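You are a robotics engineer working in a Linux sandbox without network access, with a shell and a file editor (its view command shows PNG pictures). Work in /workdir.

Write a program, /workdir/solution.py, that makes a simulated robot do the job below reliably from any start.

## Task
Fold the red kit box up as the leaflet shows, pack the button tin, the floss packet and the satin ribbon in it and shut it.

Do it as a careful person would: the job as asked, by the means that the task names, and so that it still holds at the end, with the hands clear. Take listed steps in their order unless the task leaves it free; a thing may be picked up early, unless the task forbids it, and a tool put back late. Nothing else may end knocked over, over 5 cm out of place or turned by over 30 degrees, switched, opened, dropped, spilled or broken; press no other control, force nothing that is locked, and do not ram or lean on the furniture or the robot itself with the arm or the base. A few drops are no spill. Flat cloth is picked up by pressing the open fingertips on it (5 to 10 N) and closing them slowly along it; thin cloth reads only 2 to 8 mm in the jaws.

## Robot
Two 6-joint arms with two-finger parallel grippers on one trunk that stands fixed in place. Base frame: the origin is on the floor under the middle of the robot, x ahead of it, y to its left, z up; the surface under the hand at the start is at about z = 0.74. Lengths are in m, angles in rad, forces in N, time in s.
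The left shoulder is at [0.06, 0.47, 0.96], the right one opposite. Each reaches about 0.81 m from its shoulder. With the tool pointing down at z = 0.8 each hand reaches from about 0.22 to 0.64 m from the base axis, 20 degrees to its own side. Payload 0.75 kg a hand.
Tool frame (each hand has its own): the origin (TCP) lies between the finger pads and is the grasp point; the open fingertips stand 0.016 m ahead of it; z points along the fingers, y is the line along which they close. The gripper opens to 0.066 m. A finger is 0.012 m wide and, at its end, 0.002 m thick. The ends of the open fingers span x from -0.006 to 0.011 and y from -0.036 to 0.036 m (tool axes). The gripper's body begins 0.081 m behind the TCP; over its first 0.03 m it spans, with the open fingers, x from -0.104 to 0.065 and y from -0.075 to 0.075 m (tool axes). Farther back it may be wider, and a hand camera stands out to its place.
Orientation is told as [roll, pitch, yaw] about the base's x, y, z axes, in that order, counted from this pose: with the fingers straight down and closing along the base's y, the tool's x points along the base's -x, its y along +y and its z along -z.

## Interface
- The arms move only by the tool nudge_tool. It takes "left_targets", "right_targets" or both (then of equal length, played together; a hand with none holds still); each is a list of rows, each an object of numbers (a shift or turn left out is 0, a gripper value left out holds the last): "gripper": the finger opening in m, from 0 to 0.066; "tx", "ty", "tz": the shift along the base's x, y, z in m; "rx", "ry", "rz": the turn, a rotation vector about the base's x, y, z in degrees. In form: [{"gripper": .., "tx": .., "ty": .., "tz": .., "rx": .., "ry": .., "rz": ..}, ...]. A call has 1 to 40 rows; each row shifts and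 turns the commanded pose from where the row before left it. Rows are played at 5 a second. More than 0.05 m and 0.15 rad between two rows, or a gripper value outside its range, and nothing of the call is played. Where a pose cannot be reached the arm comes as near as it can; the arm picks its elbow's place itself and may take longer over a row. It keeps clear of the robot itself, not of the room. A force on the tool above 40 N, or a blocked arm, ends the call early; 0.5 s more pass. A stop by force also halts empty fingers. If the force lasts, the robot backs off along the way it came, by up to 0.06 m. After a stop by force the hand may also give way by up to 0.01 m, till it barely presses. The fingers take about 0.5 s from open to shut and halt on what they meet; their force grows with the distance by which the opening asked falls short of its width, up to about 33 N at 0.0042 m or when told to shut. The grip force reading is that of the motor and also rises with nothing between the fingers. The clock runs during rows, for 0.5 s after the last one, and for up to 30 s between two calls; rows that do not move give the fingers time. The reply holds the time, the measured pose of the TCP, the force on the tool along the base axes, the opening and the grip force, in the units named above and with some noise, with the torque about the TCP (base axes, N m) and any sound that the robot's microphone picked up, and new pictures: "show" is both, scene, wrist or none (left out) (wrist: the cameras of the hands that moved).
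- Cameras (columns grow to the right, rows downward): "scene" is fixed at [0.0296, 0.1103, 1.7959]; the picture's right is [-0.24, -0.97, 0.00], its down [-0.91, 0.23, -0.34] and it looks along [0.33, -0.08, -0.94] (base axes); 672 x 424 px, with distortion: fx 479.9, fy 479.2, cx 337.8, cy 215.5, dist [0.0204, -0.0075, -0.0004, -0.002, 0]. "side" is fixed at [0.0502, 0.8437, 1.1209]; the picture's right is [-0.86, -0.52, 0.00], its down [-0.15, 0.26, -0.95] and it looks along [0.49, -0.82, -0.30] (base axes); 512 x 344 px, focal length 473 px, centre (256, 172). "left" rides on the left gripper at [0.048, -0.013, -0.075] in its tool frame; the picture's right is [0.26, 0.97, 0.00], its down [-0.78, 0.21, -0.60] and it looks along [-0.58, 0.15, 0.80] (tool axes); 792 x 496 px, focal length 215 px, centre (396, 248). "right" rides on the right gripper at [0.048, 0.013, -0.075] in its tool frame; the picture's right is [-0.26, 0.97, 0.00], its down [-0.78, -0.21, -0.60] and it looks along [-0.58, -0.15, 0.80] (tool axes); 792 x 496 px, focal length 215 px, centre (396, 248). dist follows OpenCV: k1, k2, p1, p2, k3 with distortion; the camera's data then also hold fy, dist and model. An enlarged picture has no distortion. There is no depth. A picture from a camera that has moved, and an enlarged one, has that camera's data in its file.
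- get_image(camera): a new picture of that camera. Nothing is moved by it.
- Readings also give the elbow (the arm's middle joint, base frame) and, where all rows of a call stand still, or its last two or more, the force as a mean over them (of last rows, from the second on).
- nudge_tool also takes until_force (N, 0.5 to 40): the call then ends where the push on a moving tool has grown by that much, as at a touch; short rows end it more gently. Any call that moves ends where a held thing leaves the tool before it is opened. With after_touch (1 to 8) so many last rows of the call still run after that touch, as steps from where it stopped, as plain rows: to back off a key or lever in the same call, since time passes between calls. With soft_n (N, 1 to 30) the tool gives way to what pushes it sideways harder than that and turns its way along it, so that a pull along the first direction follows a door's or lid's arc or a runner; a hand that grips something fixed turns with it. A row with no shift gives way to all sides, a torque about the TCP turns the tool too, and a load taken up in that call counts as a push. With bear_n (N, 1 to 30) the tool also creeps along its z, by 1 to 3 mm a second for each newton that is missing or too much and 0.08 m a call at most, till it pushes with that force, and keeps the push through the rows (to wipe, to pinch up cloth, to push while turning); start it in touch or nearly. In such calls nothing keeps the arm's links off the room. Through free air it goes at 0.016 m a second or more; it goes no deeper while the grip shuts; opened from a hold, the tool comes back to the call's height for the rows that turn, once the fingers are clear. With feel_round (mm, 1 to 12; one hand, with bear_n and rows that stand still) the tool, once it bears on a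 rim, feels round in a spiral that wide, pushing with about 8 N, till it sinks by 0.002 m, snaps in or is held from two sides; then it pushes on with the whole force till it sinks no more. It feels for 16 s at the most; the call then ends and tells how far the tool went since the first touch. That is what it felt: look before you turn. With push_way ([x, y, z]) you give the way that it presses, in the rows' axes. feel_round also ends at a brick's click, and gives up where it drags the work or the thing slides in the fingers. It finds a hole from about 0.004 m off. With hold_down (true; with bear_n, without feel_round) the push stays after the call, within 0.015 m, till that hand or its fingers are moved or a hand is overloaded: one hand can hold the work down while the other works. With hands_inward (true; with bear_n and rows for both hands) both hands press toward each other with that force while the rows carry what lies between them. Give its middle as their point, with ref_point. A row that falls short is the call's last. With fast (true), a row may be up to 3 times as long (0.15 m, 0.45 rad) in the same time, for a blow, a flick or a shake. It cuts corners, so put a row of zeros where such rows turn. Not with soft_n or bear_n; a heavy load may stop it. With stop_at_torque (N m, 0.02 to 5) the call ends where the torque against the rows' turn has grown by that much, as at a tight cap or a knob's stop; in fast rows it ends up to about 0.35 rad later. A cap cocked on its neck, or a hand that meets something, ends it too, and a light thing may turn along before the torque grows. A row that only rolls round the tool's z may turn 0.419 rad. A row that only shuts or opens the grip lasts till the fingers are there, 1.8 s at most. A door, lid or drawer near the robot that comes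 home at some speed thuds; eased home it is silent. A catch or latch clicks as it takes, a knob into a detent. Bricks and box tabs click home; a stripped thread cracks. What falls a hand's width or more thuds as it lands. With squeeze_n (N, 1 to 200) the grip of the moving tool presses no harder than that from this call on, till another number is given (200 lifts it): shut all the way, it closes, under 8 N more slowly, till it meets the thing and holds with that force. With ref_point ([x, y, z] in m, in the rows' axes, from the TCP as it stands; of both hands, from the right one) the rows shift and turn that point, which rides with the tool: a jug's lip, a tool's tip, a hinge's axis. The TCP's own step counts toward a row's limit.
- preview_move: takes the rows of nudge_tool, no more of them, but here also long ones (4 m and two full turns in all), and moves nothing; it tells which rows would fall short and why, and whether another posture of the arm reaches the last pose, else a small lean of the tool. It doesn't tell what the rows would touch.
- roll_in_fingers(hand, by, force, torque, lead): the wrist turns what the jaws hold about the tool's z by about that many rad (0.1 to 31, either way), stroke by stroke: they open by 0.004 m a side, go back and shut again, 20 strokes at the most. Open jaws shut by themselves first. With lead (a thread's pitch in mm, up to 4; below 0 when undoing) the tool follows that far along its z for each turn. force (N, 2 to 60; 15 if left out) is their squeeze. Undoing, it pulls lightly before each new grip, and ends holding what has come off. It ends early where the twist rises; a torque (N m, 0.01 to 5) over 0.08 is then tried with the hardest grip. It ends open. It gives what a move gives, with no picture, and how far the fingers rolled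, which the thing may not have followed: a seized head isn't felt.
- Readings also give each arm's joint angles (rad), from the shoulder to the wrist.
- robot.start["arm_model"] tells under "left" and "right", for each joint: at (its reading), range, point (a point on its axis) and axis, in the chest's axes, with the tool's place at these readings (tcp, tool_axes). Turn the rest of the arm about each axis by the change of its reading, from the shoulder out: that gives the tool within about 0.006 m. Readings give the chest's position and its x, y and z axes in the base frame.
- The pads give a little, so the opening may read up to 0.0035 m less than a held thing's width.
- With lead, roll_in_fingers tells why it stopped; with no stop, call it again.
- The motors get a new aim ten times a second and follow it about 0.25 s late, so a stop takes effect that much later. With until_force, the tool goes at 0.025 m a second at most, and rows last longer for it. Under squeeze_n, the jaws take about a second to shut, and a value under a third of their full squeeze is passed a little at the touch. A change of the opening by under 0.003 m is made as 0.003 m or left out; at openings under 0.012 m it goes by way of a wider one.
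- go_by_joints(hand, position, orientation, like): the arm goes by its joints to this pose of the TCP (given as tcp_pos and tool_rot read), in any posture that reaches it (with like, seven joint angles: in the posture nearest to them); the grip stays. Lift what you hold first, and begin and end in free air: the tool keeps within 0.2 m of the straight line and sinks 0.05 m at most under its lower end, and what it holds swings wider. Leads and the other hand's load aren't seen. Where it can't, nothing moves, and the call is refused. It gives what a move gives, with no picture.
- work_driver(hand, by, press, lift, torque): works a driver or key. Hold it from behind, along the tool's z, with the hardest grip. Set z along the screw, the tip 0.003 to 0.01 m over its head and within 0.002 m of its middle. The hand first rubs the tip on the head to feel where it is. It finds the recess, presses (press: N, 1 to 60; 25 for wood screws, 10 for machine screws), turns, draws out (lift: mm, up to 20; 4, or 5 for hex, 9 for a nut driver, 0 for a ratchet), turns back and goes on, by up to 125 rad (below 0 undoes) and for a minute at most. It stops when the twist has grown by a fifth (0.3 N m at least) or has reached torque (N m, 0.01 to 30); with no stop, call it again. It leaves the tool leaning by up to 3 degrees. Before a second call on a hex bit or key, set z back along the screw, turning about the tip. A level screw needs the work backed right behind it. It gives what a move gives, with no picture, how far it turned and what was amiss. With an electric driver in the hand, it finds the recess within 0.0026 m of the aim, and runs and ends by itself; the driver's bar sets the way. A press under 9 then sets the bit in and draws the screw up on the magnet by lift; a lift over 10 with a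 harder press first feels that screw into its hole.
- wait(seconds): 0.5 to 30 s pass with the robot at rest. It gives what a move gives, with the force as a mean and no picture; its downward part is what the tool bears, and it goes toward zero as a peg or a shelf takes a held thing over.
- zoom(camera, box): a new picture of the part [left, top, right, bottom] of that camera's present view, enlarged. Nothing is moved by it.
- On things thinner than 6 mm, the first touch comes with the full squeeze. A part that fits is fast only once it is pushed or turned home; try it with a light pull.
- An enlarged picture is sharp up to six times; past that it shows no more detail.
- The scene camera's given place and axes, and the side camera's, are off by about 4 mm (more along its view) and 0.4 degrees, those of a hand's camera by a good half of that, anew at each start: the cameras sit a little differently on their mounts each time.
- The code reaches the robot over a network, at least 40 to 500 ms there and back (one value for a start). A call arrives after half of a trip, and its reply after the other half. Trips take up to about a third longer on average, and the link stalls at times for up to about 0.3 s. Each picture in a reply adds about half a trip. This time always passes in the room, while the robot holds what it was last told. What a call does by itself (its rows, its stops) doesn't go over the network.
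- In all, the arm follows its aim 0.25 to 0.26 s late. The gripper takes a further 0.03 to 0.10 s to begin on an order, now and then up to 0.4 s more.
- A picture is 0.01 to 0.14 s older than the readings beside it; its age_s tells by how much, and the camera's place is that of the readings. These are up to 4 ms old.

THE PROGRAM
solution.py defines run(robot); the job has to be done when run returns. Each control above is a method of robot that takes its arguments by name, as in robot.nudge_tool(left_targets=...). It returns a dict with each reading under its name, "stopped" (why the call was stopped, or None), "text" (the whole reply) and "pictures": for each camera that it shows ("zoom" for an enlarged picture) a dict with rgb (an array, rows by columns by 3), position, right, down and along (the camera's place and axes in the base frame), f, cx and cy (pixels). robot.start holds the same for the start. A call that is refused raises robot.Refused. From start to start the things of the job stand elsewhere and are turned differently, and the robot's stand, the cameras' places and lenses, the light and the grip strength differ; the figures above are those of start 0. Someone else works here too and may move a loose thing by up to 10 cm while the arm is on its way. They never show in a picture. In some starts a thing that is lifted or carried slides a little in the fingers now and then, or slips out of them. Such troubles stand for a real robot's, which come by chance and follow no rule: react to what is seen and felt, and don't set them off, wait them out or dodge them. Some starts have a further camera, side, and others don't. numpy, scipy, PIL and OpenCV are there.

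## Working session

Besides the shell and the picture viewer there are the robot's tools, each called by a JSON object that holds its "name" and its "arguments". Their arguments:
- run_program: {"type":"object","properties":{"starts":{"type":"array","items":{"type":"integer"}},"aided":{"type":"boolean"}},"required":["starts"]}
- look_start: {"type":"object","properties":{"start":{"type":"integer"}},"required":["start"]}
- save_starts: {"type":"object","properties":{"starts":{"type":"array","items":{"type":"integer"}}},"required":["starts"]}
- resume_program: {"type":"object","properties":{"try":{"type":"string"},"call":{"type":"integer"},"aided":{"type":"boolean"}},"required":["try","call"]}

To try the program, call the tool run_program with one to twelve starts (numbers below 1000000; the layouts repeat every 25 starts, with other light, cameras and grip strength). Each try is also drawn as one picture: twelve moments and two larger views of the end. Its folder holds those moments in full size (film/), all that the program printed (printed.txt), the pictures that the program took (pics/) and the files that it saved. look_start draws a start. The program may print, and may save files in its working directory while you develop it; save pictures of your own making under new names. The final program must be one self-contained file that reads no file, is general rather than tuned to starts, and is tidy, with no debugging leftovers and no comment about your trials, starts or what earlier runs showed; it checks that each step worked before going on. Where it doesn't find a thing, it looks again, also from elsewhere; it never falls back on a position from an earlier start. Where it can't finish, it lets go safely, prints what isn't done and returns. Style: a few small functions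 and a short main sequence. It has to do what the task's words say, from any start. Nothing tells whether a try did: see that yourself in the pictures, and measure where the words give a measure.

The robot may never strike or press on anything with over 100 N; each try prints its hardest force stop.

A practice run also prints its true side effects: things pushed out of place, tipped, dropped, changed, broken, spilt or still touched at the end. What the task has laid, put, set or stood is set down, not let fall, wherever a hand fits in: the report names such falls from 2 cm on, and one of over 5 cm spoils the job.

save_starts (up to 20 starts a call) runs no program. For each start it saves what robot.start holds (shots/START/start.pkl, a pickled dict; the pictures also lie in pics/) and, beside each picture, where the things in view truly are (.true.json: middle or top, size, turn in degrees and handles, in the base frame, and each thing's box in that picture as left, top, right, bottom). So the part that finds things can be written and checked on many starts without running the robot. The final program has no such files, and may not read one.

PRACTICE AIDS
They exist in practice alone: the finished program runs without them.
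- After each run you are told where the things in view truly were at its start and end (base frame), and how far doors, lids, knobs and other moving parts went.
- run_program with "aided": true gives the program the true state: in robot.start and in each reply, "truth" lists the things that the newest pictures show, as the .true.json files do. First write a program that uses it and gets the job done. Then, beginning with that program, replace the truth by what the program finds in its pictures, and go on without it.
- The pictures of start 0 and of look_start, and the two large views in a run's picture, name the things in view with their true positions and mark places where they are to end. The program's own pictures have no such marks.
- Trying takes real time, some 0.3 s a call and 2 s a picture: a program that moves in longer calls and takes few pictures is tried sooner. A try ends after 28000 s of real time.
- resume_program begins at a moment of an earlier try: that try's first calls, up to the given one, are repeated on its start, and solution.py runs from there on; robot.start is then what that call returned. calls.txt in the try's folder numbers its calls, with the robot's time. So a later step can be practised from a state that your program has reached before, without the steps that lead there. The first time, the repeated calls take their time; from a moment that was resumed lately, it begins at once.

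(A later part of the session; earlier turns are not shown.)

```bash
cd /workdir && wc -l src/*.py && cat src/a_geom.py src/b_arm.py src/c_box.py
```

```text
   60 src/a_geom.py
  197 src/b_arm.py
   97 src/c_box.py
  303 src/d_vision.py
  160 src/e_job.py
  373 src/f_fold.py
  195 src/g_pack.py
   66 src/h_shut.py
   88 src/y_main.py
 1539 total
"""Fold the red kit box, pack the tin, the floss and the ribbon, and shut it.

Lengths are in mm and angles in degrees, except joint angles (rad).
"""
from contextlib import suppress
from functools import partial
from itertools import product

import cv2
import numpy as np
from scipy.optimize import least_squares
from scipy.spatial.transform import Rotation

TABLE = 740.0
X, Y, Z = np.eye(3)
inv, norm = np.linalg.inv, np.linalg.norm


class Trouble(Exception):
    """A step did not work."""


# ---------------------------------------------------------------- geometry

def unit(v):
    return np.asarray(v, float) / norm(v)


def pose(p=(0, 0, 0), R=np.eye(3)):
    T = np.eye(4)
    T[:3, :3], T[:3, 3] = R, p
    return T


def carry(T, points):
    return np.asarray(points) @ T[:3, :3].T + T[:3, 3]


def twist(x):
    """Pose from a shift and a rotation vector in degrees."""
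    return pose(x[:3], cv2.Rodrigues(np.radians(np.asarray(x[3:6], float)))[0])


def turn(axis, angle, about=(0, 0, 0)):
    T = twist([0, 0, 0, *(angle * unit(axis))])
    return pose(about - T[:3, :3] @ about, T[:3, :3])


def rotation_between(A, B):
    return np.degrees(Rotation.from_matrix(B[:3, :3] @ A[:3, :3].T).as_rotvec())


def blend(A, B, share):
    R = twist([0, 0, 0, *(share * rotation_between(A, B))])[:3, :3] @ A[:3, :3]
    return pose(A[:3, 3] + share * (B[:3, 3] - A[:3, 3]), R)


def raised(T, by):
    return pose(by * Z) @ T


# -------------------------------------------------------------------- arms

UPPER_ARM, ELBOW_BEND, FOREARM, HAND = np.hypot(300, 60), np.arctan2(60, 300), 300.0, 200.0
JOINT_LOW = np.array([-3.0, -1.7, 0.3, -2.8, 0.25, -2.95])
JOINT_HIGH = np.array([3.0, 1.19, 3.0, 2.8, 2.1, 2.95])
JOINT_LAG = np.array([6, 11, 7.5, 3, 2.5, 5]) * 1e-3
JOINT_STIFFNESS = np.array([85, 240, 240, 60, 125, 40]) * 1e3
OPEN, SHUT = 66.0, 0.0
ROW_TIME, STILL = 0.2, {"tx": 0.0}


def about_y(a):
    return np.array([[np.cos(a), 0, np.sin(a)], [0, 1, 0], [-np.sin(a), 0, np.cos(a)]])


def about_z(a):
    return np.array([[np.cos(a), -np.sin(a), 0], [np.sin(a), np.cos(a), 0], [0, 0, 1]])


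def tool_axes(back, bulge):
    """Tool axes with the wrist toward `back` and the gripper's bulky side toward `bulge`."""
    z = -unit(back)
    y = unit(np.cross(bulge, z))
    return np.array([np.cross(y, z), y, z]).T


def fingertip(R, opening, finger=None, toward=(), depth=0):
    """Offset from the TCP to the fingertips' middle, or to the tip of the finger on the side `finger`.

    For each direction in `toward`, it is moved out to the surface of the fingers' last `depth` mm.
    """
    sides = (1, -1) if finger is None else (np.sign(R[:, 1] @ finger),)
    corners = np.array([R @ [x, side * (opening / 2 + y), 16 - d] for d in (0, depth) for side in sides
                        for x in (-3.5 - 0.4 * d, 7.5 + 0.25 * d) for y in (-0.35 + 0.1 * d, 1.15 + 0.45 * d)])
    middle = corners[:len(corners) // 2].mean(axis=0)
    return middle + sum((way * max((corners - middle) @ way) for way in toward), np.zeros(3))


class Arm:
    """One arm: its kinematics, its calibration and the moves that it makes."""

    def __init__(self, robot, name):
        self.robot, self.name = robot, name
        self.side = 1 if name == "left" else -1
        self.shoulder = np.array([60.0, 470.0 * self.side, 960.0])
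        self.zero, self.mount = np.zeros(6), np.eye(4)
        self.drag, self.load = np.array([0, 1.0, 0, 0, 0, 0]), np.zeros(3)
        self.taken_at, self.clicks = None, 0
        self.take_readings(robot.start)
        self.planned = self.joints
        self.aim = self.forward(self.command(self.planned))

    def take_readings(self, reply):
        a, s = reply[self.name + "_joint angles"], self.side
        self.joints = np.array([-s * a[0], a[1], a[3], -s * a[4], a[5], -s * a[6]])
        self.opening = 1000 * reply[self.name + "_gripper_width"]

    def forward(self, q):
        forearm = about_z(q[0]) @ about_y(q[1] + q[2])
        R = forearm @ about_z(q[3]) @ about_y(q[4]) @ about_z(q[5])
        elbow = self.shoulder + about_z(q[0]) @ about_y(q[1] + ELBOW_BEND)[:, 2] * UPPER_ARM
        return pose(elbow + forearm[:, 2] * FOREARM + R[:, 2] * HAND, R)

    def inverse(self, T):
        """The joint readings that put the tool at T, or None if it is out of reach."""
        w = T[:3, 3] - T[:3, 2] * HAND - self.shoulder
        d = norm(w)
        if not 100 < d < UPPER_ARM + FOREARM:
            return None
        lift = np.arccos((UPPER_ARM ** 2 + d ** 2 - FOREARM ** 2) / (2 * UPPER_ARM * d))
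        elbow = np.arccos((UPPER_ARM ** 2 + FOREARM ** 2 - d ** 2) / (2 * UPPER_ARM * FOREARM))
        q = [np.arctan2(w[1], w[0]), np.arccos(w[2] / d) - lift - ELBOW_BEND, np.pi - elbow + ELBOW_BEND]
        M = (about_z(q[0]) @ about_y(q[1] + q[2])).T @ T[:3, :3]
        q += [np.arctan2(M[1, 2], M[0, 2]), np.arccos(np.clip(M[2, 2], -1, 1)), np.arctan2(M[2, 1], -M[2, 0])]
        q = np.array(q) - self.zero
        return q if np.all((JOINT_LOW < q) & (q < JOINT_HIGH)) else None

    def reaches(self, *poses):
        return all(self.inverse(T) is not None for T in poses)

    def solve(self, T):
        q = self.inverse(T)
        if q is None:
            raise Trouble(f"the {self.name} hand can't reach {T[:3, 3].round()}")
        return q

    @property
    def goal(self):
        return self.forward(self.planned + self.zero)

    @property
    def tool(self):
        return self.forward(self.joints + self.zero)

    def command(self, q):
        """The joint command that, with sag, friction and the load, brings the joints to q."""
        T = self.forward(q)
        out = T[:2, 2] @ [np.cos(q[0]), np.sin(q[0])]
        upper, fore = np.sin(q[1] + ELBOW_BEND), np.sin(q[1] + q[2])
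        sag = [0, 5.2 * upper + 24.5 * fore + 6.1 * out, 2.9 * fore + 1.3 * out, 0, 4.8 * out, 0]
        levers = np.array([carry(self.forward(q + dq) - T, 16 * Z) for dq in 1e-4 * np.eye(6)]) / 1e-4
        return q - 1e-3 * np.array(sag) + JOINT_LAG * self.drag + levers @ self.load / JOINT_STIFFNESS

    def line(self, start, *poses):
        """Joint path along straight lines from `start` through the poses."""
        path = []
        for A, B in zip((start, *poses), poses):
            steps = 1 + int(max(norm(B[:3, 3] - A[:3, 3]) / 6, norm(rotation_between(A, B)) / 3))
            path += [self.solve(blend(A, B, (k + 1) / steps)) for k in range(steps)]
        return path

    def rows(self, path, speeds, seconds=0.0):
        """Rows that follow a joint path with a gentle start and end."""
        path = np.array([self.planned, *path])
        tools = [self.forward(q) for q in path]
        shift = norm(np.diff([T[:3, 3] for T in tools], axis=0), axis=1) / speeds
        swing = np.array([norm(rotation_between(A, B)) for A, B in zip(tools, tools[1:])]) / 30
        spin = abs(np.diff(path, axis=0)).max(axis=1) / 0.7
        clock = np.r_[0, np.cumsum(np.max([shift, swing, spin], axis=0) + 1e-9)]
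        count = int(np.ceil(max(clock[-1], seconds) / ROW_TIME)) + 2
        k = np.arange(count)
        pace = np.cumsum(np.minimum(1, np.minimum((k + 1) / 2, (count - k) / 4)))
        times = pace / pace[-1] * clock[-1]
        return sum((self.step(np.array([np.interp(t, clock, joint) for joint in path.T])) for t in times), [])

    def step(self, q):
        """The rows that aim the joints at q."""
        self.drag = np.clip(self.drag + (q - self.planned) / 0.005, -1, 1)
        T = self.forward(self.command(q))
        step = np.r_[(T[:3, 3] - self.aim[:3, 3]) / 1000, rotation_between(self.aim, T)]
        parts = 1 + int(max(norm(step[:3]) / 0.049, norm(step[3:]) / 8.5))
        self.planned, self.aim = q, T
        return [dict(zip(("tx", "ty", "tz", "rx", "ry", "rz"), (step / parts).tolist()))] * parts

    def bear(self, load):
        """The rows that make the fingertips push with this force from now on."""
        rows = []
        for self.load in np.linspace(self.load, load, 4)[1:]:
            rows += self.step(self.planned)
        return rows

    def move(self, *poses, speed=50, seconds=0.0):
        """The rows for straight lines through the poses."""
        return self.rows(self.line(self.goal, *poses), speed, seconds)

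    def send(self, rows, **options):
        play({self: rows}, **options)

    def go(self, *poses, speed=50):
        self.send(self.move(*poses, speed=speed))

    def above(self, T, height):
        """T raised to a height over the table, and drawn toward the shoulder if the reach asks for it."""
        rise, home = max(0, TABLE + height - T[2, 3]), unit((self.shoulder - T[:3, 3]) * [1, 1, 0])
        options = [pose(rise * (Z + share * home)) @ T for share in (0, 0.15, 0.3, 0.6, 1)]
        return next(filter(self.reaches, options), options[0])

    def fly(self, T, opening=None, height=90):
        """Up, over through free air, and down to T."""
        above = self.above(T, height)
        up = self.line(self.goal, self.above(self.goal, height))
        over = list(np.linspace(up[-1], self.solve(above), 30)[1:])
        down = self.line(above, T)
        rows = self.rows(up + over + down, np.repeat([120, 200, 120], [len(up), len(over), len(down)]))
        if opening is not None:
            clear = min(len(rows) - 1, 2 + len(up) // 4)
            rows[clear] = dict(rows[clear], gripper=opening / 1000)
        self.send(rows)
        self.take_up_slack(0.3)

    def take_up_slack(self, share):
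        """In free air: put this share of the joints' error down to a drift of the command."""
        self.aim = self.forward(self.command(self.planned) + share * (self.joints - self.planned))

    def grip(self, opening, squeeze=200):
        """Set the fingers, and return the opening that they came to."""
        self.send([{"gripper": opening / 1000}, STILL], squeeze_n=squeeze)
        return self.opening


def play(plans, **options):
    """Play each arm's rows, all at the same time."""
    count = max(map(len, plans.values()))
    for k in range(0, count, 40):
        targets = {arm.name + "_targets": (rows + [STILL] * count)[k:min(count, k + 40)] for arm, rows in plans.items()}
        first = next(iter(plans))
        reply = first.robot.nudge_tool(**targets, **options)
        first.clicks += str(reply.get("heard")).count("click")
        stop = reply["stopped"] or next((text for key, text in reply.items() if "out of reach" in key), None)
        for arm in plans:
            arm.take_readings(reply)
            if stop:
                arm.planned, arm.drag, arm.load = arm.joints, np.zeros(6), np.zeros(3)
                arm.aim = arm.forward(arm.joints)
        if stop:
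            raise Trouble(stop)

# ----------------------------------------------------------------- the box
# Box axes: x toward the far side, y toward the front wall, z up, origin in the
# middle of the base. With the lid on the left, that frame is a mirror image.

CARD = 1.6
ENDS = {"far": 1, "near": -1}


def mirrored(outline):
    return [(-x, y) for x, y in reversed(outline)]


def both_halves(outline):
    return outline + mirrored(outline)


def box_panels():
    """name: (parent, direction away from the crease, place of the crease, flat outline)"""
    panels = {
        "base": (None, Y, 0, both_halves([(81, -84.6), (81, 84.6)])),
        "front": ("base", Y, 84.6, both_halves([(81.7, 84.6), (81.7, 136.6)])),
        "rim": ("front", Y, 136.6, both_halves([(78.5, 136.6), (78.5, 141.5)])),
        "inner": ("rim", Y, 141.5, both_halves([(78.5, 141.5), (75.4, 191.5), (62.4, 191.5),
                                                (59.8, 193.6), (29, 193.6), (26.5, 191.5)])),
        "back": ("base", -Y, 84.6, both_halves([(80.8, -136.4), (80.8, -84.6)])),
        "lid": ("back", -Y, 136.4, both_halves([(77.6, -298.5), (77.6, -136.4)])),
        "flap": ("lid", -Y, 298.5, both_halves([(61.3, -343.3), (73.5, -298.5)])),
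    }
    side = [(81, -82.2), (133, -82.2), (133, 82.2), (81, 82.2)]
    front_ear = [(131.3, 82.2), (131.3, 122.5), (121, 141.8), (83.4, 141.8), (83.4, 82.2)]
    back_ear = [(83.5, -82.2), (83.5, -138.9), (121.4, -138.9), (131.3, -119.5), (131.3, -82.2)]
    wing = [(77.6, -294.3), (122.3, -276.3), (122.3, -190.7), (113.3, -173.2), (104, -158.9),
            (95, -149.2), (85.5, -143), (77.6, -141.5)]
    for end, out, shape in (("far", X, list), ("near", -X, mirrored)):
        panels[end + " side"] = ("base", out, 81, shape(side))
        panels[end + " front ear"] = (end + " side", Y, 82.2, shape(front_ear))
        panels[end + " back ear"] = (end + " side", -Y, 82.2, shape(back_ear))
        panels[end + " wing"] = ("lid", out, 77.6, shape(wing))
    return panels


PANELS = box_panels()
SLOT = [(26.3, 78), (26.3, 82), (63.3, 82), (63.3, 78)]
SLOTS = [SLOT, mirrored(SLOT)]


class Box:
    """Where the box lies, and how far each crease is folded; the inner wall's angle includes the rim's."""

    def __init__(self, frame, angles=None):
        self.frame = frame
        self.angles = dict(angles or dict.fromkeys(PANELS, 0.0))

    @property
    def yaw(self):
        return np.degrees(np.arctan2(self.frame[1, 0], self.frame[0, 0]))

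    def folded(self, angles):
        return Box(self.frame, {**self.angles, **angles})

    def panel(self, name):
        """The transform from the flat blank to where this panel is now."""
        parent, out, crease, _ = PANELS[name]
        if parent is None:
            return self.frame
        angle = self.angles[name] - (self.angles["rim"] if name == "inner" else 0)
        return self.panel(parent) @ turn(np.cross(out, Z), angle, out * crease)

    def spot(self, name, along, out, above=0.0):
        """A place on a panel: along its crease, out from it, and above its inner face's plane."""
        _, direction, crease, _ = PANELS[name]
        sideways = abs(np.cross(direction, Z))
        return carry(self.panel(name), sideways * along + direction * (crease + out) + Z * above)

    def way(self, direction, name="base"):
        return self.panel(name)[:3, :3] @ direction

    def slope(self, name):
        """How steeply a panel rises from its crease."""
        return np.degrees(np.arcsin(self.way(PANELS[name][1], name)[2]))

    @property
    def top(self):
        """The height of the highest corner over the table."""
        return max(carry(self.panel(name), np.pad(panel[3], ((0, 0), (0, 1))))[:, 2].max()
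                   for name, panel in PANELS.items()) - TABLE

    def axes(self, lean, bulge):
        """Tool axes with the wrist leaning by so many degrees toward the box's x and y."""
        return tool_axes(self.way([*np.tan(np.radians(lean)), 1]), self.way(bulge))


def lying_at(x, y, yaw, hand_side):
    """Frame of a box whose front wall faces the left (+1) or the right (-1) arm."""
    return pose((x, y, TABLE + CARD / 2), about_z(np.radians(yaw)) @ np.diag([1, hand_side, 1]))
```

```bash
cd /workdir && cat src/d_vision.py src/e_job.py
```

```text
# ------------------------------------------------------------------ vision

class View:
    """A picture with its camera."""

    def __init__(self, picture):
        self.rgb = picture["rgb"]
        U, _, V = np.linalg.svd(np.array([picture["right"], picture["down"], picture["along"]]).T)
        self.camera = pose(1000 * np.array(picture["position"]), U @ V)
        self.focal = np.array([picture["f"], picture.get("fy", picture["f"])])
        self.centre = np.array([picture["cx"], picture["cy"]]) - 0.5
        self.dist = picture.get("dist", [0] * 5)
        self.log = np.log(cv2.GaussianBlur(self.rgb.astype("f"), (0, 0), 0.7) + 6)
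        self.redness = self.log @ np.float32([1, -1.5, 0.5])
        dark = (self.log[..., 0] < np.log(120)) & (self.log[..., 0] - self.log[..., 2] < 0.55)
        item = self.log[..., 1:].max(axis=-1) - self.log[..., 0] > 0.3
        self.votes = np.where(dark | item, 0, np.where(self.redness > 0.45, 1, -1)).astype("f")

    def project(self, points, camera=None):
        p = carry(inv(self.camera if camera is None else camera), points)
        x, y = np.moveaxis(p[..., :2] / np.maximum(p[..., 2:], 1), -1, 0)
        k1, k2, p1, p2, k3 = self.dist
        r = np.minimum(x * x + y * y, 2)
        s = 1 + r * (k1 + r * (k2 + r * k3))
        bent = [x * s + 2 * p1 * x * y + p2 * (r + 2 * x * x), y * s + p1 * (r + 2 * y * y) + 2 * p2 * x * y]
        return np.stack(bent, -1) * self.focal + self.centre

    def through(self, pixels):
        """Points on the lines of sight of these pixels."""
        rays = np.insert((pixels - self.centre) / self.focal, 2, 1, axis=-1)
        return carry(self.camera, 100 * rays)

    def shows(self, pixels):
        return np.all((pixels > 1) & (pixels < np.array(self.rgb.shape[1::-1]) - 2), axis=-1)


def sample(image, pixels):
    return cv2.remap(image, pixels.astype("f"), None, cv2.INTER_LINEAR, borderMode=cv2.BORDER_REPLICATE)


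def outline_samples(spacing=3.0):
    """Points along all panels' edges: the panel's number, the point, the outward normal."""
    found = []
    for number, (name, (_, _, _, outline)) in enumerate(PANELS.items()):
        for corners, sign in [(outline, 1)] + [(slot[::-1], -1) for slot in SLOTS if name == "base"]:
            corners = np.c_[corners, np.zeros(len(corners))]
            for a, b in zip(corners, np.roll(corners, -1, 0)):
                count = int(norm(b - a) / spacing)
                normal = sign * np.cross(unit(b - a), Z)
                found += [(number, a + (b - a) * (k + 0.5) / count, normal) for k in range(count)]
    return [np.array(column) for column in zip(*found)]


def blank_map():
    """The flat blank at two pixels a millimetre: each panel's number, and -1 beside it."""
    chart = np.full((1600, 1600), -1, np.int16)
    shapes = [(panel[3], number) for number, panel in enumerate(PANELS.values())] + [(s, -1) for s in SLOTS]
    for corners, number in shapes:
        cv2.fillPoly(chart, [np.int32(np.round(2 * np.array(corners) + 800))], number)
    return chart


EDGE_PANEL, EDGE_POINT, EDGE_NORMAL = outline_samples()
BLANK = blank_map()


def first_hit(frames, eye, points):
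    """The panel that each ray from the eye through a point meets first (-1: none), and how far off."""
    panel, depth = np.full(len(points), -1), np.full(len(points), np.inf)
    for number, frame in enumerate(inv(frames)):
        start, ray = carry(frame, eye), (points - eye) @ frame[:3, :3].T
        t = -start[2] / (ray[:, 2] + 1e-9)
        column, row = np.clip(2 * (start + t[:, None] * ray)[:, :2] + 800.5, 0, 1599).astype(int).T
        hit = (BLANK[row, column] == number) & (t > 0) & (t < depth)
        panel[hit], depth[hit] = number, t[hit]
    return panel, depth


def panel_frames(box):
    return np.array([box.panel(name) for name in PANELS])


def placed(frames, points, which=slice(None)):
    T = frames[EDGE_PANEL[which]]
    return np.einsum("nij,nj->ni", T[:, :3, :3], points) + T[:, :3, 3]


def visible_edges(view, camera, box):
    """The edge samples that should show: indices, flat points, pixels, normals, card behind them."""
    frames, eye = panel_frames(box), camera[:3, 3]
    middle, faces = placed(frames, EDGE_POINT), frames[EDGE_PANEL, :3, 2]
    facing = np.sum(faces * (eye - middle), axis=1) / norm(eye - middle, axis=1)
    flat = EDGE_POINT + np.sign(facing)[:, None] * Z * CARD / 2
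    pixels = view.project(placed(frames, flat), camera)
    along = view.project(placed(frames, flat + np.cross(Z, EDGE_NORMAL)), camera) - pixels
    outward = view.project(placed(frames, flat + EDGE_NORMAL), camera) - pixels
    normals = along[:, ::-1] * [1, -1] / (norm(along, axis=1)[:, None] + 1e-9)
    normals *= np.sign(np.sum(normals * outward, axis=1))[:, None]
    hidden = first_hit(frames, eye, placed(frames, EDGE_POINT - EDGE_NORMAL))[1] < 0.99
    behind = first_hit(frames, eye, placed(frames, EDGE_POINT + 3 * EDGE_NORMAL))[0]
    alike = (behind >= 0) & (abs(np.sum(faces * frames[behind, :3, 2], axis=1)) > 0.9)
    ahead = carry(inv(camera), middle)[:, 2] > 20
    which = np.flatnonzero(ahead & view.shows(pixels) & ~hidden & ~alike)
    return which, flat[which], pixels[which], normals[which], behind[which] >= 0


def edge_offsets(view, pixels, normals, on_card, reach):
    """How far along each normal the picture has the card's edge; NaN where it has none."""
    steps = np.arange(-reach - 2, reach + 2.1, 0.5)
    line = pixels[:, None] + steps[None, :, None] * normals[:, None]
    red, light = sample(view.redness, line), sample(view.log[..., 0], line)
    votes = sample(view.votes, line) * view.shows(line)
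    inner, outer = votes[:, :-8], votes[:, 8:]
    reddening, dimming = red[:, 3:-5] - red[:, 5:-3], light[:, 3:-5] - light[:, 5:-3]
    border = (inner > 0.5) & (outer < -0.5) & (red[:, :-8] - red[:, 8:] > 0.3)
    fold = (np.maximum(inner, outer) > 0.5) & (np.minimum(abs(inner), abs(outer)) > 0.3)
    slope = np.where(on_card[:, None], fold * (np.hypot(reddening, dimming) - 0.03), border * reddening)
    steps, index = steps[4:-4], np.arange(len(pixels))
    best = np.argmax(slope * np.exp(-0.5 * (steps / reach) ** 2), axis=1)
    around = np.arange(-2, 3)
    weight = np.maximum(slope[index[:, None], np.clip(best[:, None] + around, 0, len(steps) - 1)], 0) ** 2
    offsets = steps[best] + 0.5 * weight @ around / (weight.sum(axis=1) + 1e-9)
    return np.where(slope[index, best] > 0.03, offsets, np.nan)


def fit_edges(view, model, sigma, reaches=(40, 28, 18, 12, 8, 5, 3, 3)):
    """Fit model(x) -> (camera, box) to the picture. Returns x and its covariance."""
    sigma = np.array(sigma, float)
    x, covariance = 0 * sigma, np.diag(sigma ** 2)
    for reach in reaches:
        which, flat, pixels, normals, on_card = visible_edges(view, *model(x))
        if len(which) < 10:
            break
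        offsets = edge_offsets(view, pixels, normals, on_card, reach)
        ok = ~np.isnan(offsets)
        slopes = []
        for nudge in 0.01 * np.eye(len(x)):
            camera, box = model(x + nudge)
            moved = view.project(placed(panel_frames(box), flat[ok], which[ok]), camera) - pixels[ok]
            slopes.append(np.sum(moved * normals[ok], axis=1) / 0.01)
        J, step, scale = np.array(slopes).T, 0 * x, max(0.8, reach / 5)
        for _ in range(8):
            error = offsets[ok] - J @ step
            weight = np.where(on_card[ok], 0.1, 0.25) / (scale ** 2 + error ** 2)
            covariance = inv(J.T @ (weight[:, None] * J) + np.diag(sigma ** -2))
            step = covariance @ (J.T @ (weight * offsets[ok]) - x / sigma ** 2)
        x = x + step
    return x, covariance


PIVOT = pose(90 * Z)


def fit_camera(view, box):
    """Move the view's camera to where the box's outline shows it. Returns the covariance about the pivot."""
    pivot = view.camera @ PIVOT

    def model(x):
        return pivot @ twist(x) @ inv(PIVOT), box

    x, covariance = fit_edges(view, model, [15, 15, 15, 4, 4, 4])
    view.camera = model(x)[0]
    return covariance


def shifted(box, x):
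    """The box moved on the table by x, y and a turn."""
    return Box(pose([x[0], x[1], 0]) @ turn(Z, x[2], box.frame[:3, 3]) @ box.frame, box.angles)


def agreement(view, box):
    """The share of the box's outline, where no hand hides it, that the picture confirms."""
    _, _, pixels, normals, on_card = visible_edges(view, view.camera, box)
    if not len(pixels):
        return 0
    beside = sample(view.votes, np.array([pixels - 4 * normals, pixels + 4 * normals]))
    plain = ~on_card & np.all(abs(beside) > 0.5, axis=0)
    return np.sum(plain & ~np.isnan(edge_offsets(view, pixels, normals, on_card, 3))) / max(20, plain.sum())


def likeness(view, box):
    """How well the picture shows the box in this shape: by its red area and by its edges."""
    _, _, pixels, normals, on_card = visible_edges(view, view.camera, box)
    if not len(pixels):
        return 0
    grid = np.mgrid[:view.rgb.shape[1]:6, :view.rgb.shape[0]:6].reshape(2, -1).T
    columns, rows = grid[first_hit(panel_frames(box), view.camera[:3, 3], view.through(grid))[0] >= 0].T
    found = ~np.isnan(edge_offsets(view, pixels, normals, on_card, 2))
    return 3 * view.votes[rows, columns].sum() + np.sum(found - 0.5 * abs(sample(view.votes, pixels[None])[0]))


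def scan(view, box, creases):
    """Try these creases at all angles, and keep the shape that fits the picture best."""
    spans = [range(0, 184 if name == "inner" else 116, 4 * len(creases)) for name in creases]
    shapes = [box.folded(dict(zip(creases, angles))) for angles in product(*spans)]
    return max(shapes, key=lambda shape: likeness(view, shape))


def refine(view, box, doubt, creases):
    """Fit the box's place, so far good to `doubt` mm, these creases, and those that still stand loose."""
    loose = [name for name in PANELS if ("side" in name or "ear" in name) and box.angles["inner"] < 170
             and max(box.angles[name], box.angles[PANELS[name][0]]) > 45]
    names = sorted({*creases, *loose})

    def model(x):
        return view.camera, shifted(box, x).folded({name: box.angles[name] + a for name, a in zip(names, x[3:])})

    sigma = [doubt, doubt, doubt / 3] + [8 if name in creases else 3 for name in names]
    reaches = [reach for reach in (30, 20, 12, 8, 5, 3, 3) if reach <= max(8, 3 * doubt)]
    return model(fit_edges(view, model, sigma, reaches)[0])[1]


# The table as seen from above: rows run along x and columns along y.
MAP_STEP = 2.5
MAP_X, MAP_Y = np.arange(0, 900, MAP_STEP), np.arange(-750, 750, MAP_STEP)
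MAP = np.stack(np.meshgrid(MAP_X, MAP_Y, indexing="ij"), -1)
ON_TABLE = (abs(MAP[..., 1]) < 660) & (MAP[..., 0] > 170)


def level(places, height):
    return np.insert(places, 2, TABLE + height, axis=-1)


def from_above(view, image, height=0.0):
    """A picture laid on a level plane; zero where it shows nothing, or only at a grazing angle."""
    points = level(MAP, height)
    pixels, rays = view.project(points), points - view.camera[:3, 3]
    laid = sample(image, pixels)
    laid[~view.shows(pixels) | (rays @ view.camera[:3, 2] < 20) | (norm(rays, axis=-1) > -2.2 * rays[..., 2])] = 0
    return laid


def find_box(view, shapes):
    """Where on the table one of these shapes lies, or None."""
    votes = cv2.copyMakeBorder(from_above(view, view.votes), 160, 160, 160, 160, cv2.BORDER_CONSTANT)
    trials = []
    for box in shapes:
        places = MAP[:320, :320] - MAP[160, 160] + box.frame[:2, 3]
        hit = first_hit(panel_frames(box), view.camera[:3, 3], level(places, 0).reshape(-1, 3))[0]
        outline = (hit >= 0).reshape(320, 320).astype("f")
        for yaw in np.arange(-70, 71, 2.0):
            template = cv2.warpAffine(outline, cv2.getRotationMatrix2D((160, 160), yaw, 1), (320, 320))
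            _, score, _, (column, row) = cv2.minMaxLoc(cv2.matchTemplate(votes, template, cv2.TM_CCORR))
            shift = np.array([row * MAP_STEP, MAP_Y[0] + column * MAP_STEP]) - box.frame[:2, 3]
            trials.append((score / outline.sum(), shifted(box, [*shift, yaw])))
    score, box = max(trials, key=lambda trial: trial[0])
    return box if score > 0.4 else None


ITEMS = {"button tin": (70, 42), "floss packet": (85, 36), "satin ribbon": (50, 50)}
ITEM_HEIGHT = 18


def bare_table(view):
    """Where the view shows the table's wood."""
    red, green, blue = np.moveaxis(from_above(view, view.log), -1, 0)
    return (red - blue > 0.5) & (red > green) & (from_above(view, view.votes) < 0)


def patch_of(mask, name):
    """The x, y and turn of the patch that comes nearest to an item's outline, or None."""
    mask, best, tolerance = np.uint8(mask & ON_TABLE), None, 0.3
    fill = np.pi / 4 if name == "satin ribbon" else 0.95
    for shape in (mask, cv2.morphologyEx(mask, cv2.MORPH_CLOSE, np.ones((3, 3)))):
        for contour in cv2.findContours(shape, cv2.RETR_EXTERNAL, cv2.CHAIN_APPROX_NONE)[0]:
            points = MAP[contour[:, 0, 1], contour[:, 0, 0]].astype("f")
            middle, sides, yaw = cv2.minAreaRect(points)
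            size = np.sort(sides)[::-1] + 0.7 * MAP_STEP
            misfit = abs(size / ITEMS[name] - 1).sum() + abs(cv2.contourArea(points) / (np.prod(sides) + 1) - fill)
            if misfit < tolerance:
                tolerance, best = misfit, np.array([*middle, yaw + 90 * (sides[0] < sides[1])])
    return best


def ring_mean(image, inner=9, outer=19):
    radius = norm(MAP[:23, :23] - MAP[11, 11], axis=-1)
    ring = np.float32((inner <= radius) & (radius <= outer))
    return cv2.filter2D(image, -1, ring / ring.sum())


def find_spool(red, green, blue):
    """The ribbon's spool has a yellow label with a white middle and rim; in glare it is just a pale disc."""
    pale = blue - 0.7 * green
    label = ring_mean(pale)
    contrast = np.minimum(ring_mean(pale, 0, 4) - label, 2 * (ring_mean(pale, 22.3, 24.6) - label))
    score = contrast / (np.sqrt(abs(ring_mean(pale ** 2) - label ** 2)) + 0.03)
    score *= ON_TABLE & (ring_mean(green - blue) > 0.05) & (ring_mean(red - green) < 0.7)
    if score.max() > 2.6:
        return np.r_[MAP.reshape(-1, 2)[score.argmax()], 0]
    wood_red, wood_green, wood_blue = (cv2.medianBlur(np.uint8(40 * colour), 37) / 40 for colour in (red, green, blue))
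    on_wood = (wood_red - wood_blue > 0.3) & (wood_red - wood_green < 0.5) & (ring_mean(np.sign(red), 0, 27) > 0.99)
    return patch_of(on_wood & (green - wood_green > 0.14) & (red > blue), "satin ribbon")


def find_item(view, name, height=ITEM_HEIGHT):
    """An item's x, y and turn, or None."""
    red, green, blue = np.moveaxis(from_above(view, view.log, height), -1, 0)
    if name == "button tin":
        return patch_of((blue - red > 0.25) & (blue - green > 0.18), name)
    if name == "floss packet":
        return patch_of((green - red > 0.25) & (green - blue > 0.25), name)
    return find_spool(red, green, blue)


# ------------------------------------------------- looking and calibrating

class Job:
    """The robot's two arms and what is known of the box and the items."""

    def __init__(self, robot):
        self.robot = robot
        self.arms = [Arm(robot, "left"), Arm(robot, "right")]
        self.box, self.items = None, {}
        self.calibrated, self.scene_error = False, np.eye(4)

    @property
    def side(self):
        """+1 if the box's front wall faces the left arm, -1 if it faces the right one."""
        return round(np.linalg.det(self.box.frame))

    @property
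    def front(self):
        return self.arms[self.side < 0]

    @property
    def rear(self):
        return self.arms[self.side > 0]

    def headroom(self, arm):
        """The height of all that stands up from the box in this hand's way; the lid is in the rear hand's alone."""
        return np.clip(self.box.top, 30, 110 if arm is self.front else 250)

    def fly(self, arm, T, opening=None):
        arm.fly(T, opening, self.headroom(arm) + 45)

    def picture(self, camera):
        return View(self.robot.get_image(camera=camera)["pictures"][camera])

    def scene(self):
        view = self.picture("scene")
        view.camera = inv(self.scene_error) @ view.camera
        return view

    def view(self, arm):
        view = self.picture(arm.name)
        view.camera = true_camera(arm, arm.joints, view.camera, arm.zero, arm.mount)
        return view


def true_camera(arm, joints, told, zero, mount):
    return arm.forward(joints + zero) @ mount @ inv(arm.forward(joints)) @ told


def let_up(arm):
    if arm.load.any():
        arm.send(arm.bear(0 * Z) + arm.move(raised(arm.goal, 20)))


def park(arm):
    let_up(arm)
    arm.fly(pose((270, 470 * arm.side, TABLE + 240), tool_axes(Z - 0.2 * X, X)), OPEN, height=220)


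def search(job, what, find):
    """Look for something with the scene camera, and then with each hand from several lookouts."""
    for arm in job.arms:
        park(arm)
    found = find(job.scene())
    for arm in job.arms:
        for y, facing in [(400, 1), (200, 1), (340, -1), (450, -1)]:
            if found is None:
                behind = facing * arm.side * Y
                arm.fly(pose((440, y * arm.side, TABLE + 230), tool_axes(Z + 0.5 * behind, behind)), height=230)
                found = find(job.view(arm))
                park(arm)
    if found is None:
        raise Trouble(f"can't find {what}")
    return found


def adjust(job, shots):
    """Find the joints' zeros, the cameras' mounts and the blank's place that explain all shots."""
    box, arm_sigma = job.box, [0.01, 0.006, 0.006, 0.035, 0.035, 0.035, 2.5, 2.5, 2.5, 0.3, 0.3, 0.3]
    sigma, play_in_joints = np.r_[arm_sigma, arm_sigma, 30, 30, 5], np.diag(np.repeat([0.3, 0.1], 3) ** 2)

    def misfit(x):
        errors = []
        for arm, joints, told, from_box, covariance in shots:
            own = x[:12] if arm.side > 0 else x[12:24]
            held = true_camera(arm, joints, told, own[:6], twist(own[6:])) @ PIVOT
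            error = inv(shifted(box, x[24:]).frame @ from_box @ PIVOT) @ held
            errors += [*inv(np.linalg.cholesky(covariance + play_in_joints))
                       @ np.r_[error[:3, 3], rotation_between(pose(), error)]]
        return np.r_[errors, x / sigma]

    fit = least_squares(misfit, 0 * sigma, x_scale=sigma)
    for arm, own in zip(job.arms, fit.x[:24].reshape(2, 12)):
        arm.zero, arm.mount = own[:6], twist(own[6:])
    job.box = shifted(box, fit.x[24:])
    return abs(fit.fun[:-len(sigma)]).max()


def shoot_blank(job, arm):
    """See the flat blank from several sides; yields the readings with the camera's pose as the blank shows it."""
    flip, middle = np.array([1, arm.side, 1]), job.box.spot("back", 0, 0)[1] * Y
    for place, back, bulge in [((410, 150), (-0.2, 0.1, 1), X), ((400, 80), (-0.45, 0.3, 1), -Y),
                               ((400, 140), (0.2, -0.1, 1), -X - Y), ((420, 110), (-0.3, -0.25, 1), X - Y),
                               ((420, 70), (0.1, 0.5, 1), X + Y)]:
        poses = [pose((*place, TABLE + 120) * flip + share * middle, tool_axes(back * flip, bulge * flip))
                 for share in (0.8, 0.6, 0.4, 0.2, 0)]
        arm.fly(next(filter(arm.reaches, poses), poses[-1]), OPEN)
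        view = job.picture(arm.name)
        told = view.camera
        view.camera = true_camera(arm, arm.joints, told, arm.zero, arm.mount)
        covariance = fit_camera(view, job.box)
        if agreement(view, job.box) > 0.7:
            yield arm, arm.joints, told, inv(job.box.frame) @ view.camera, covariance
    park(arm)


def calibrate(job):
    """Find the blank, and learn from it where the hands and the cameras truly are."""
    for arm in job.arms:
        arm.zero, arm.mount = np.zeros(6), np.eye(4)
    blanks = [Box(lying_at(430, 0, 0, side)) for side in (1, -1)]
    job.box = search(job, "the blank", lambda view: find_box(view, blanks))
    shots, misfit = [], 0
    for arm in job.arms:
        for shot in shoot_blank(job, arm):
            shots.append(shot)
            misfit = adjust(job, shots)
        if sum(shot[0] is arm for shot in shots) < 3 or misfit > 8:
            raise Trouble("the views of the blank don't agree")
    job.scene_error = refine(job.scene(), job.box, 10, ()).frame @ inv(job.box.frame)
    job.calibrated = True


def look(job, arm, *creases, doubt=3):
    """Measure the box's place and these creases with a hand's camera."""
    view = job.view(arm)
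    box = refine(view, scan(view, job.box, creases), doubt, creases)
    if agreement(view, box) < 0.4:
        raise Trouble("the box isn't where it should be")
    job.box = box


def end_of(job, arm):
    """Mirrors box coordinates so that y points to this arm's end of the box."""
    return np.array([1, 1 if arm is job.front else -1, 1])


def stand_by(job, arm, out):
    """Hold a hand over its end of the box, with its camera on the box."""
    end, height = end_of(job, arm), max(110, job.headroom(arm) + 50)
    let_up(arm)
    job.fly(arm, pose(carry(job.box.frame, (0, out, height) * end), job.box.axes((-5, 28) * end[:2], Y * end)), OPEN)


def survey(job, arm, *creases, doubt=3):
    on_lid = any("lid" == PANELS[name][0] or name == "back" for name in creases)
    stand_by(job, arm, 360 if on_lid and arm is job.rear else 170)
    look(job, arm, *creases, doubt=doubt)
```

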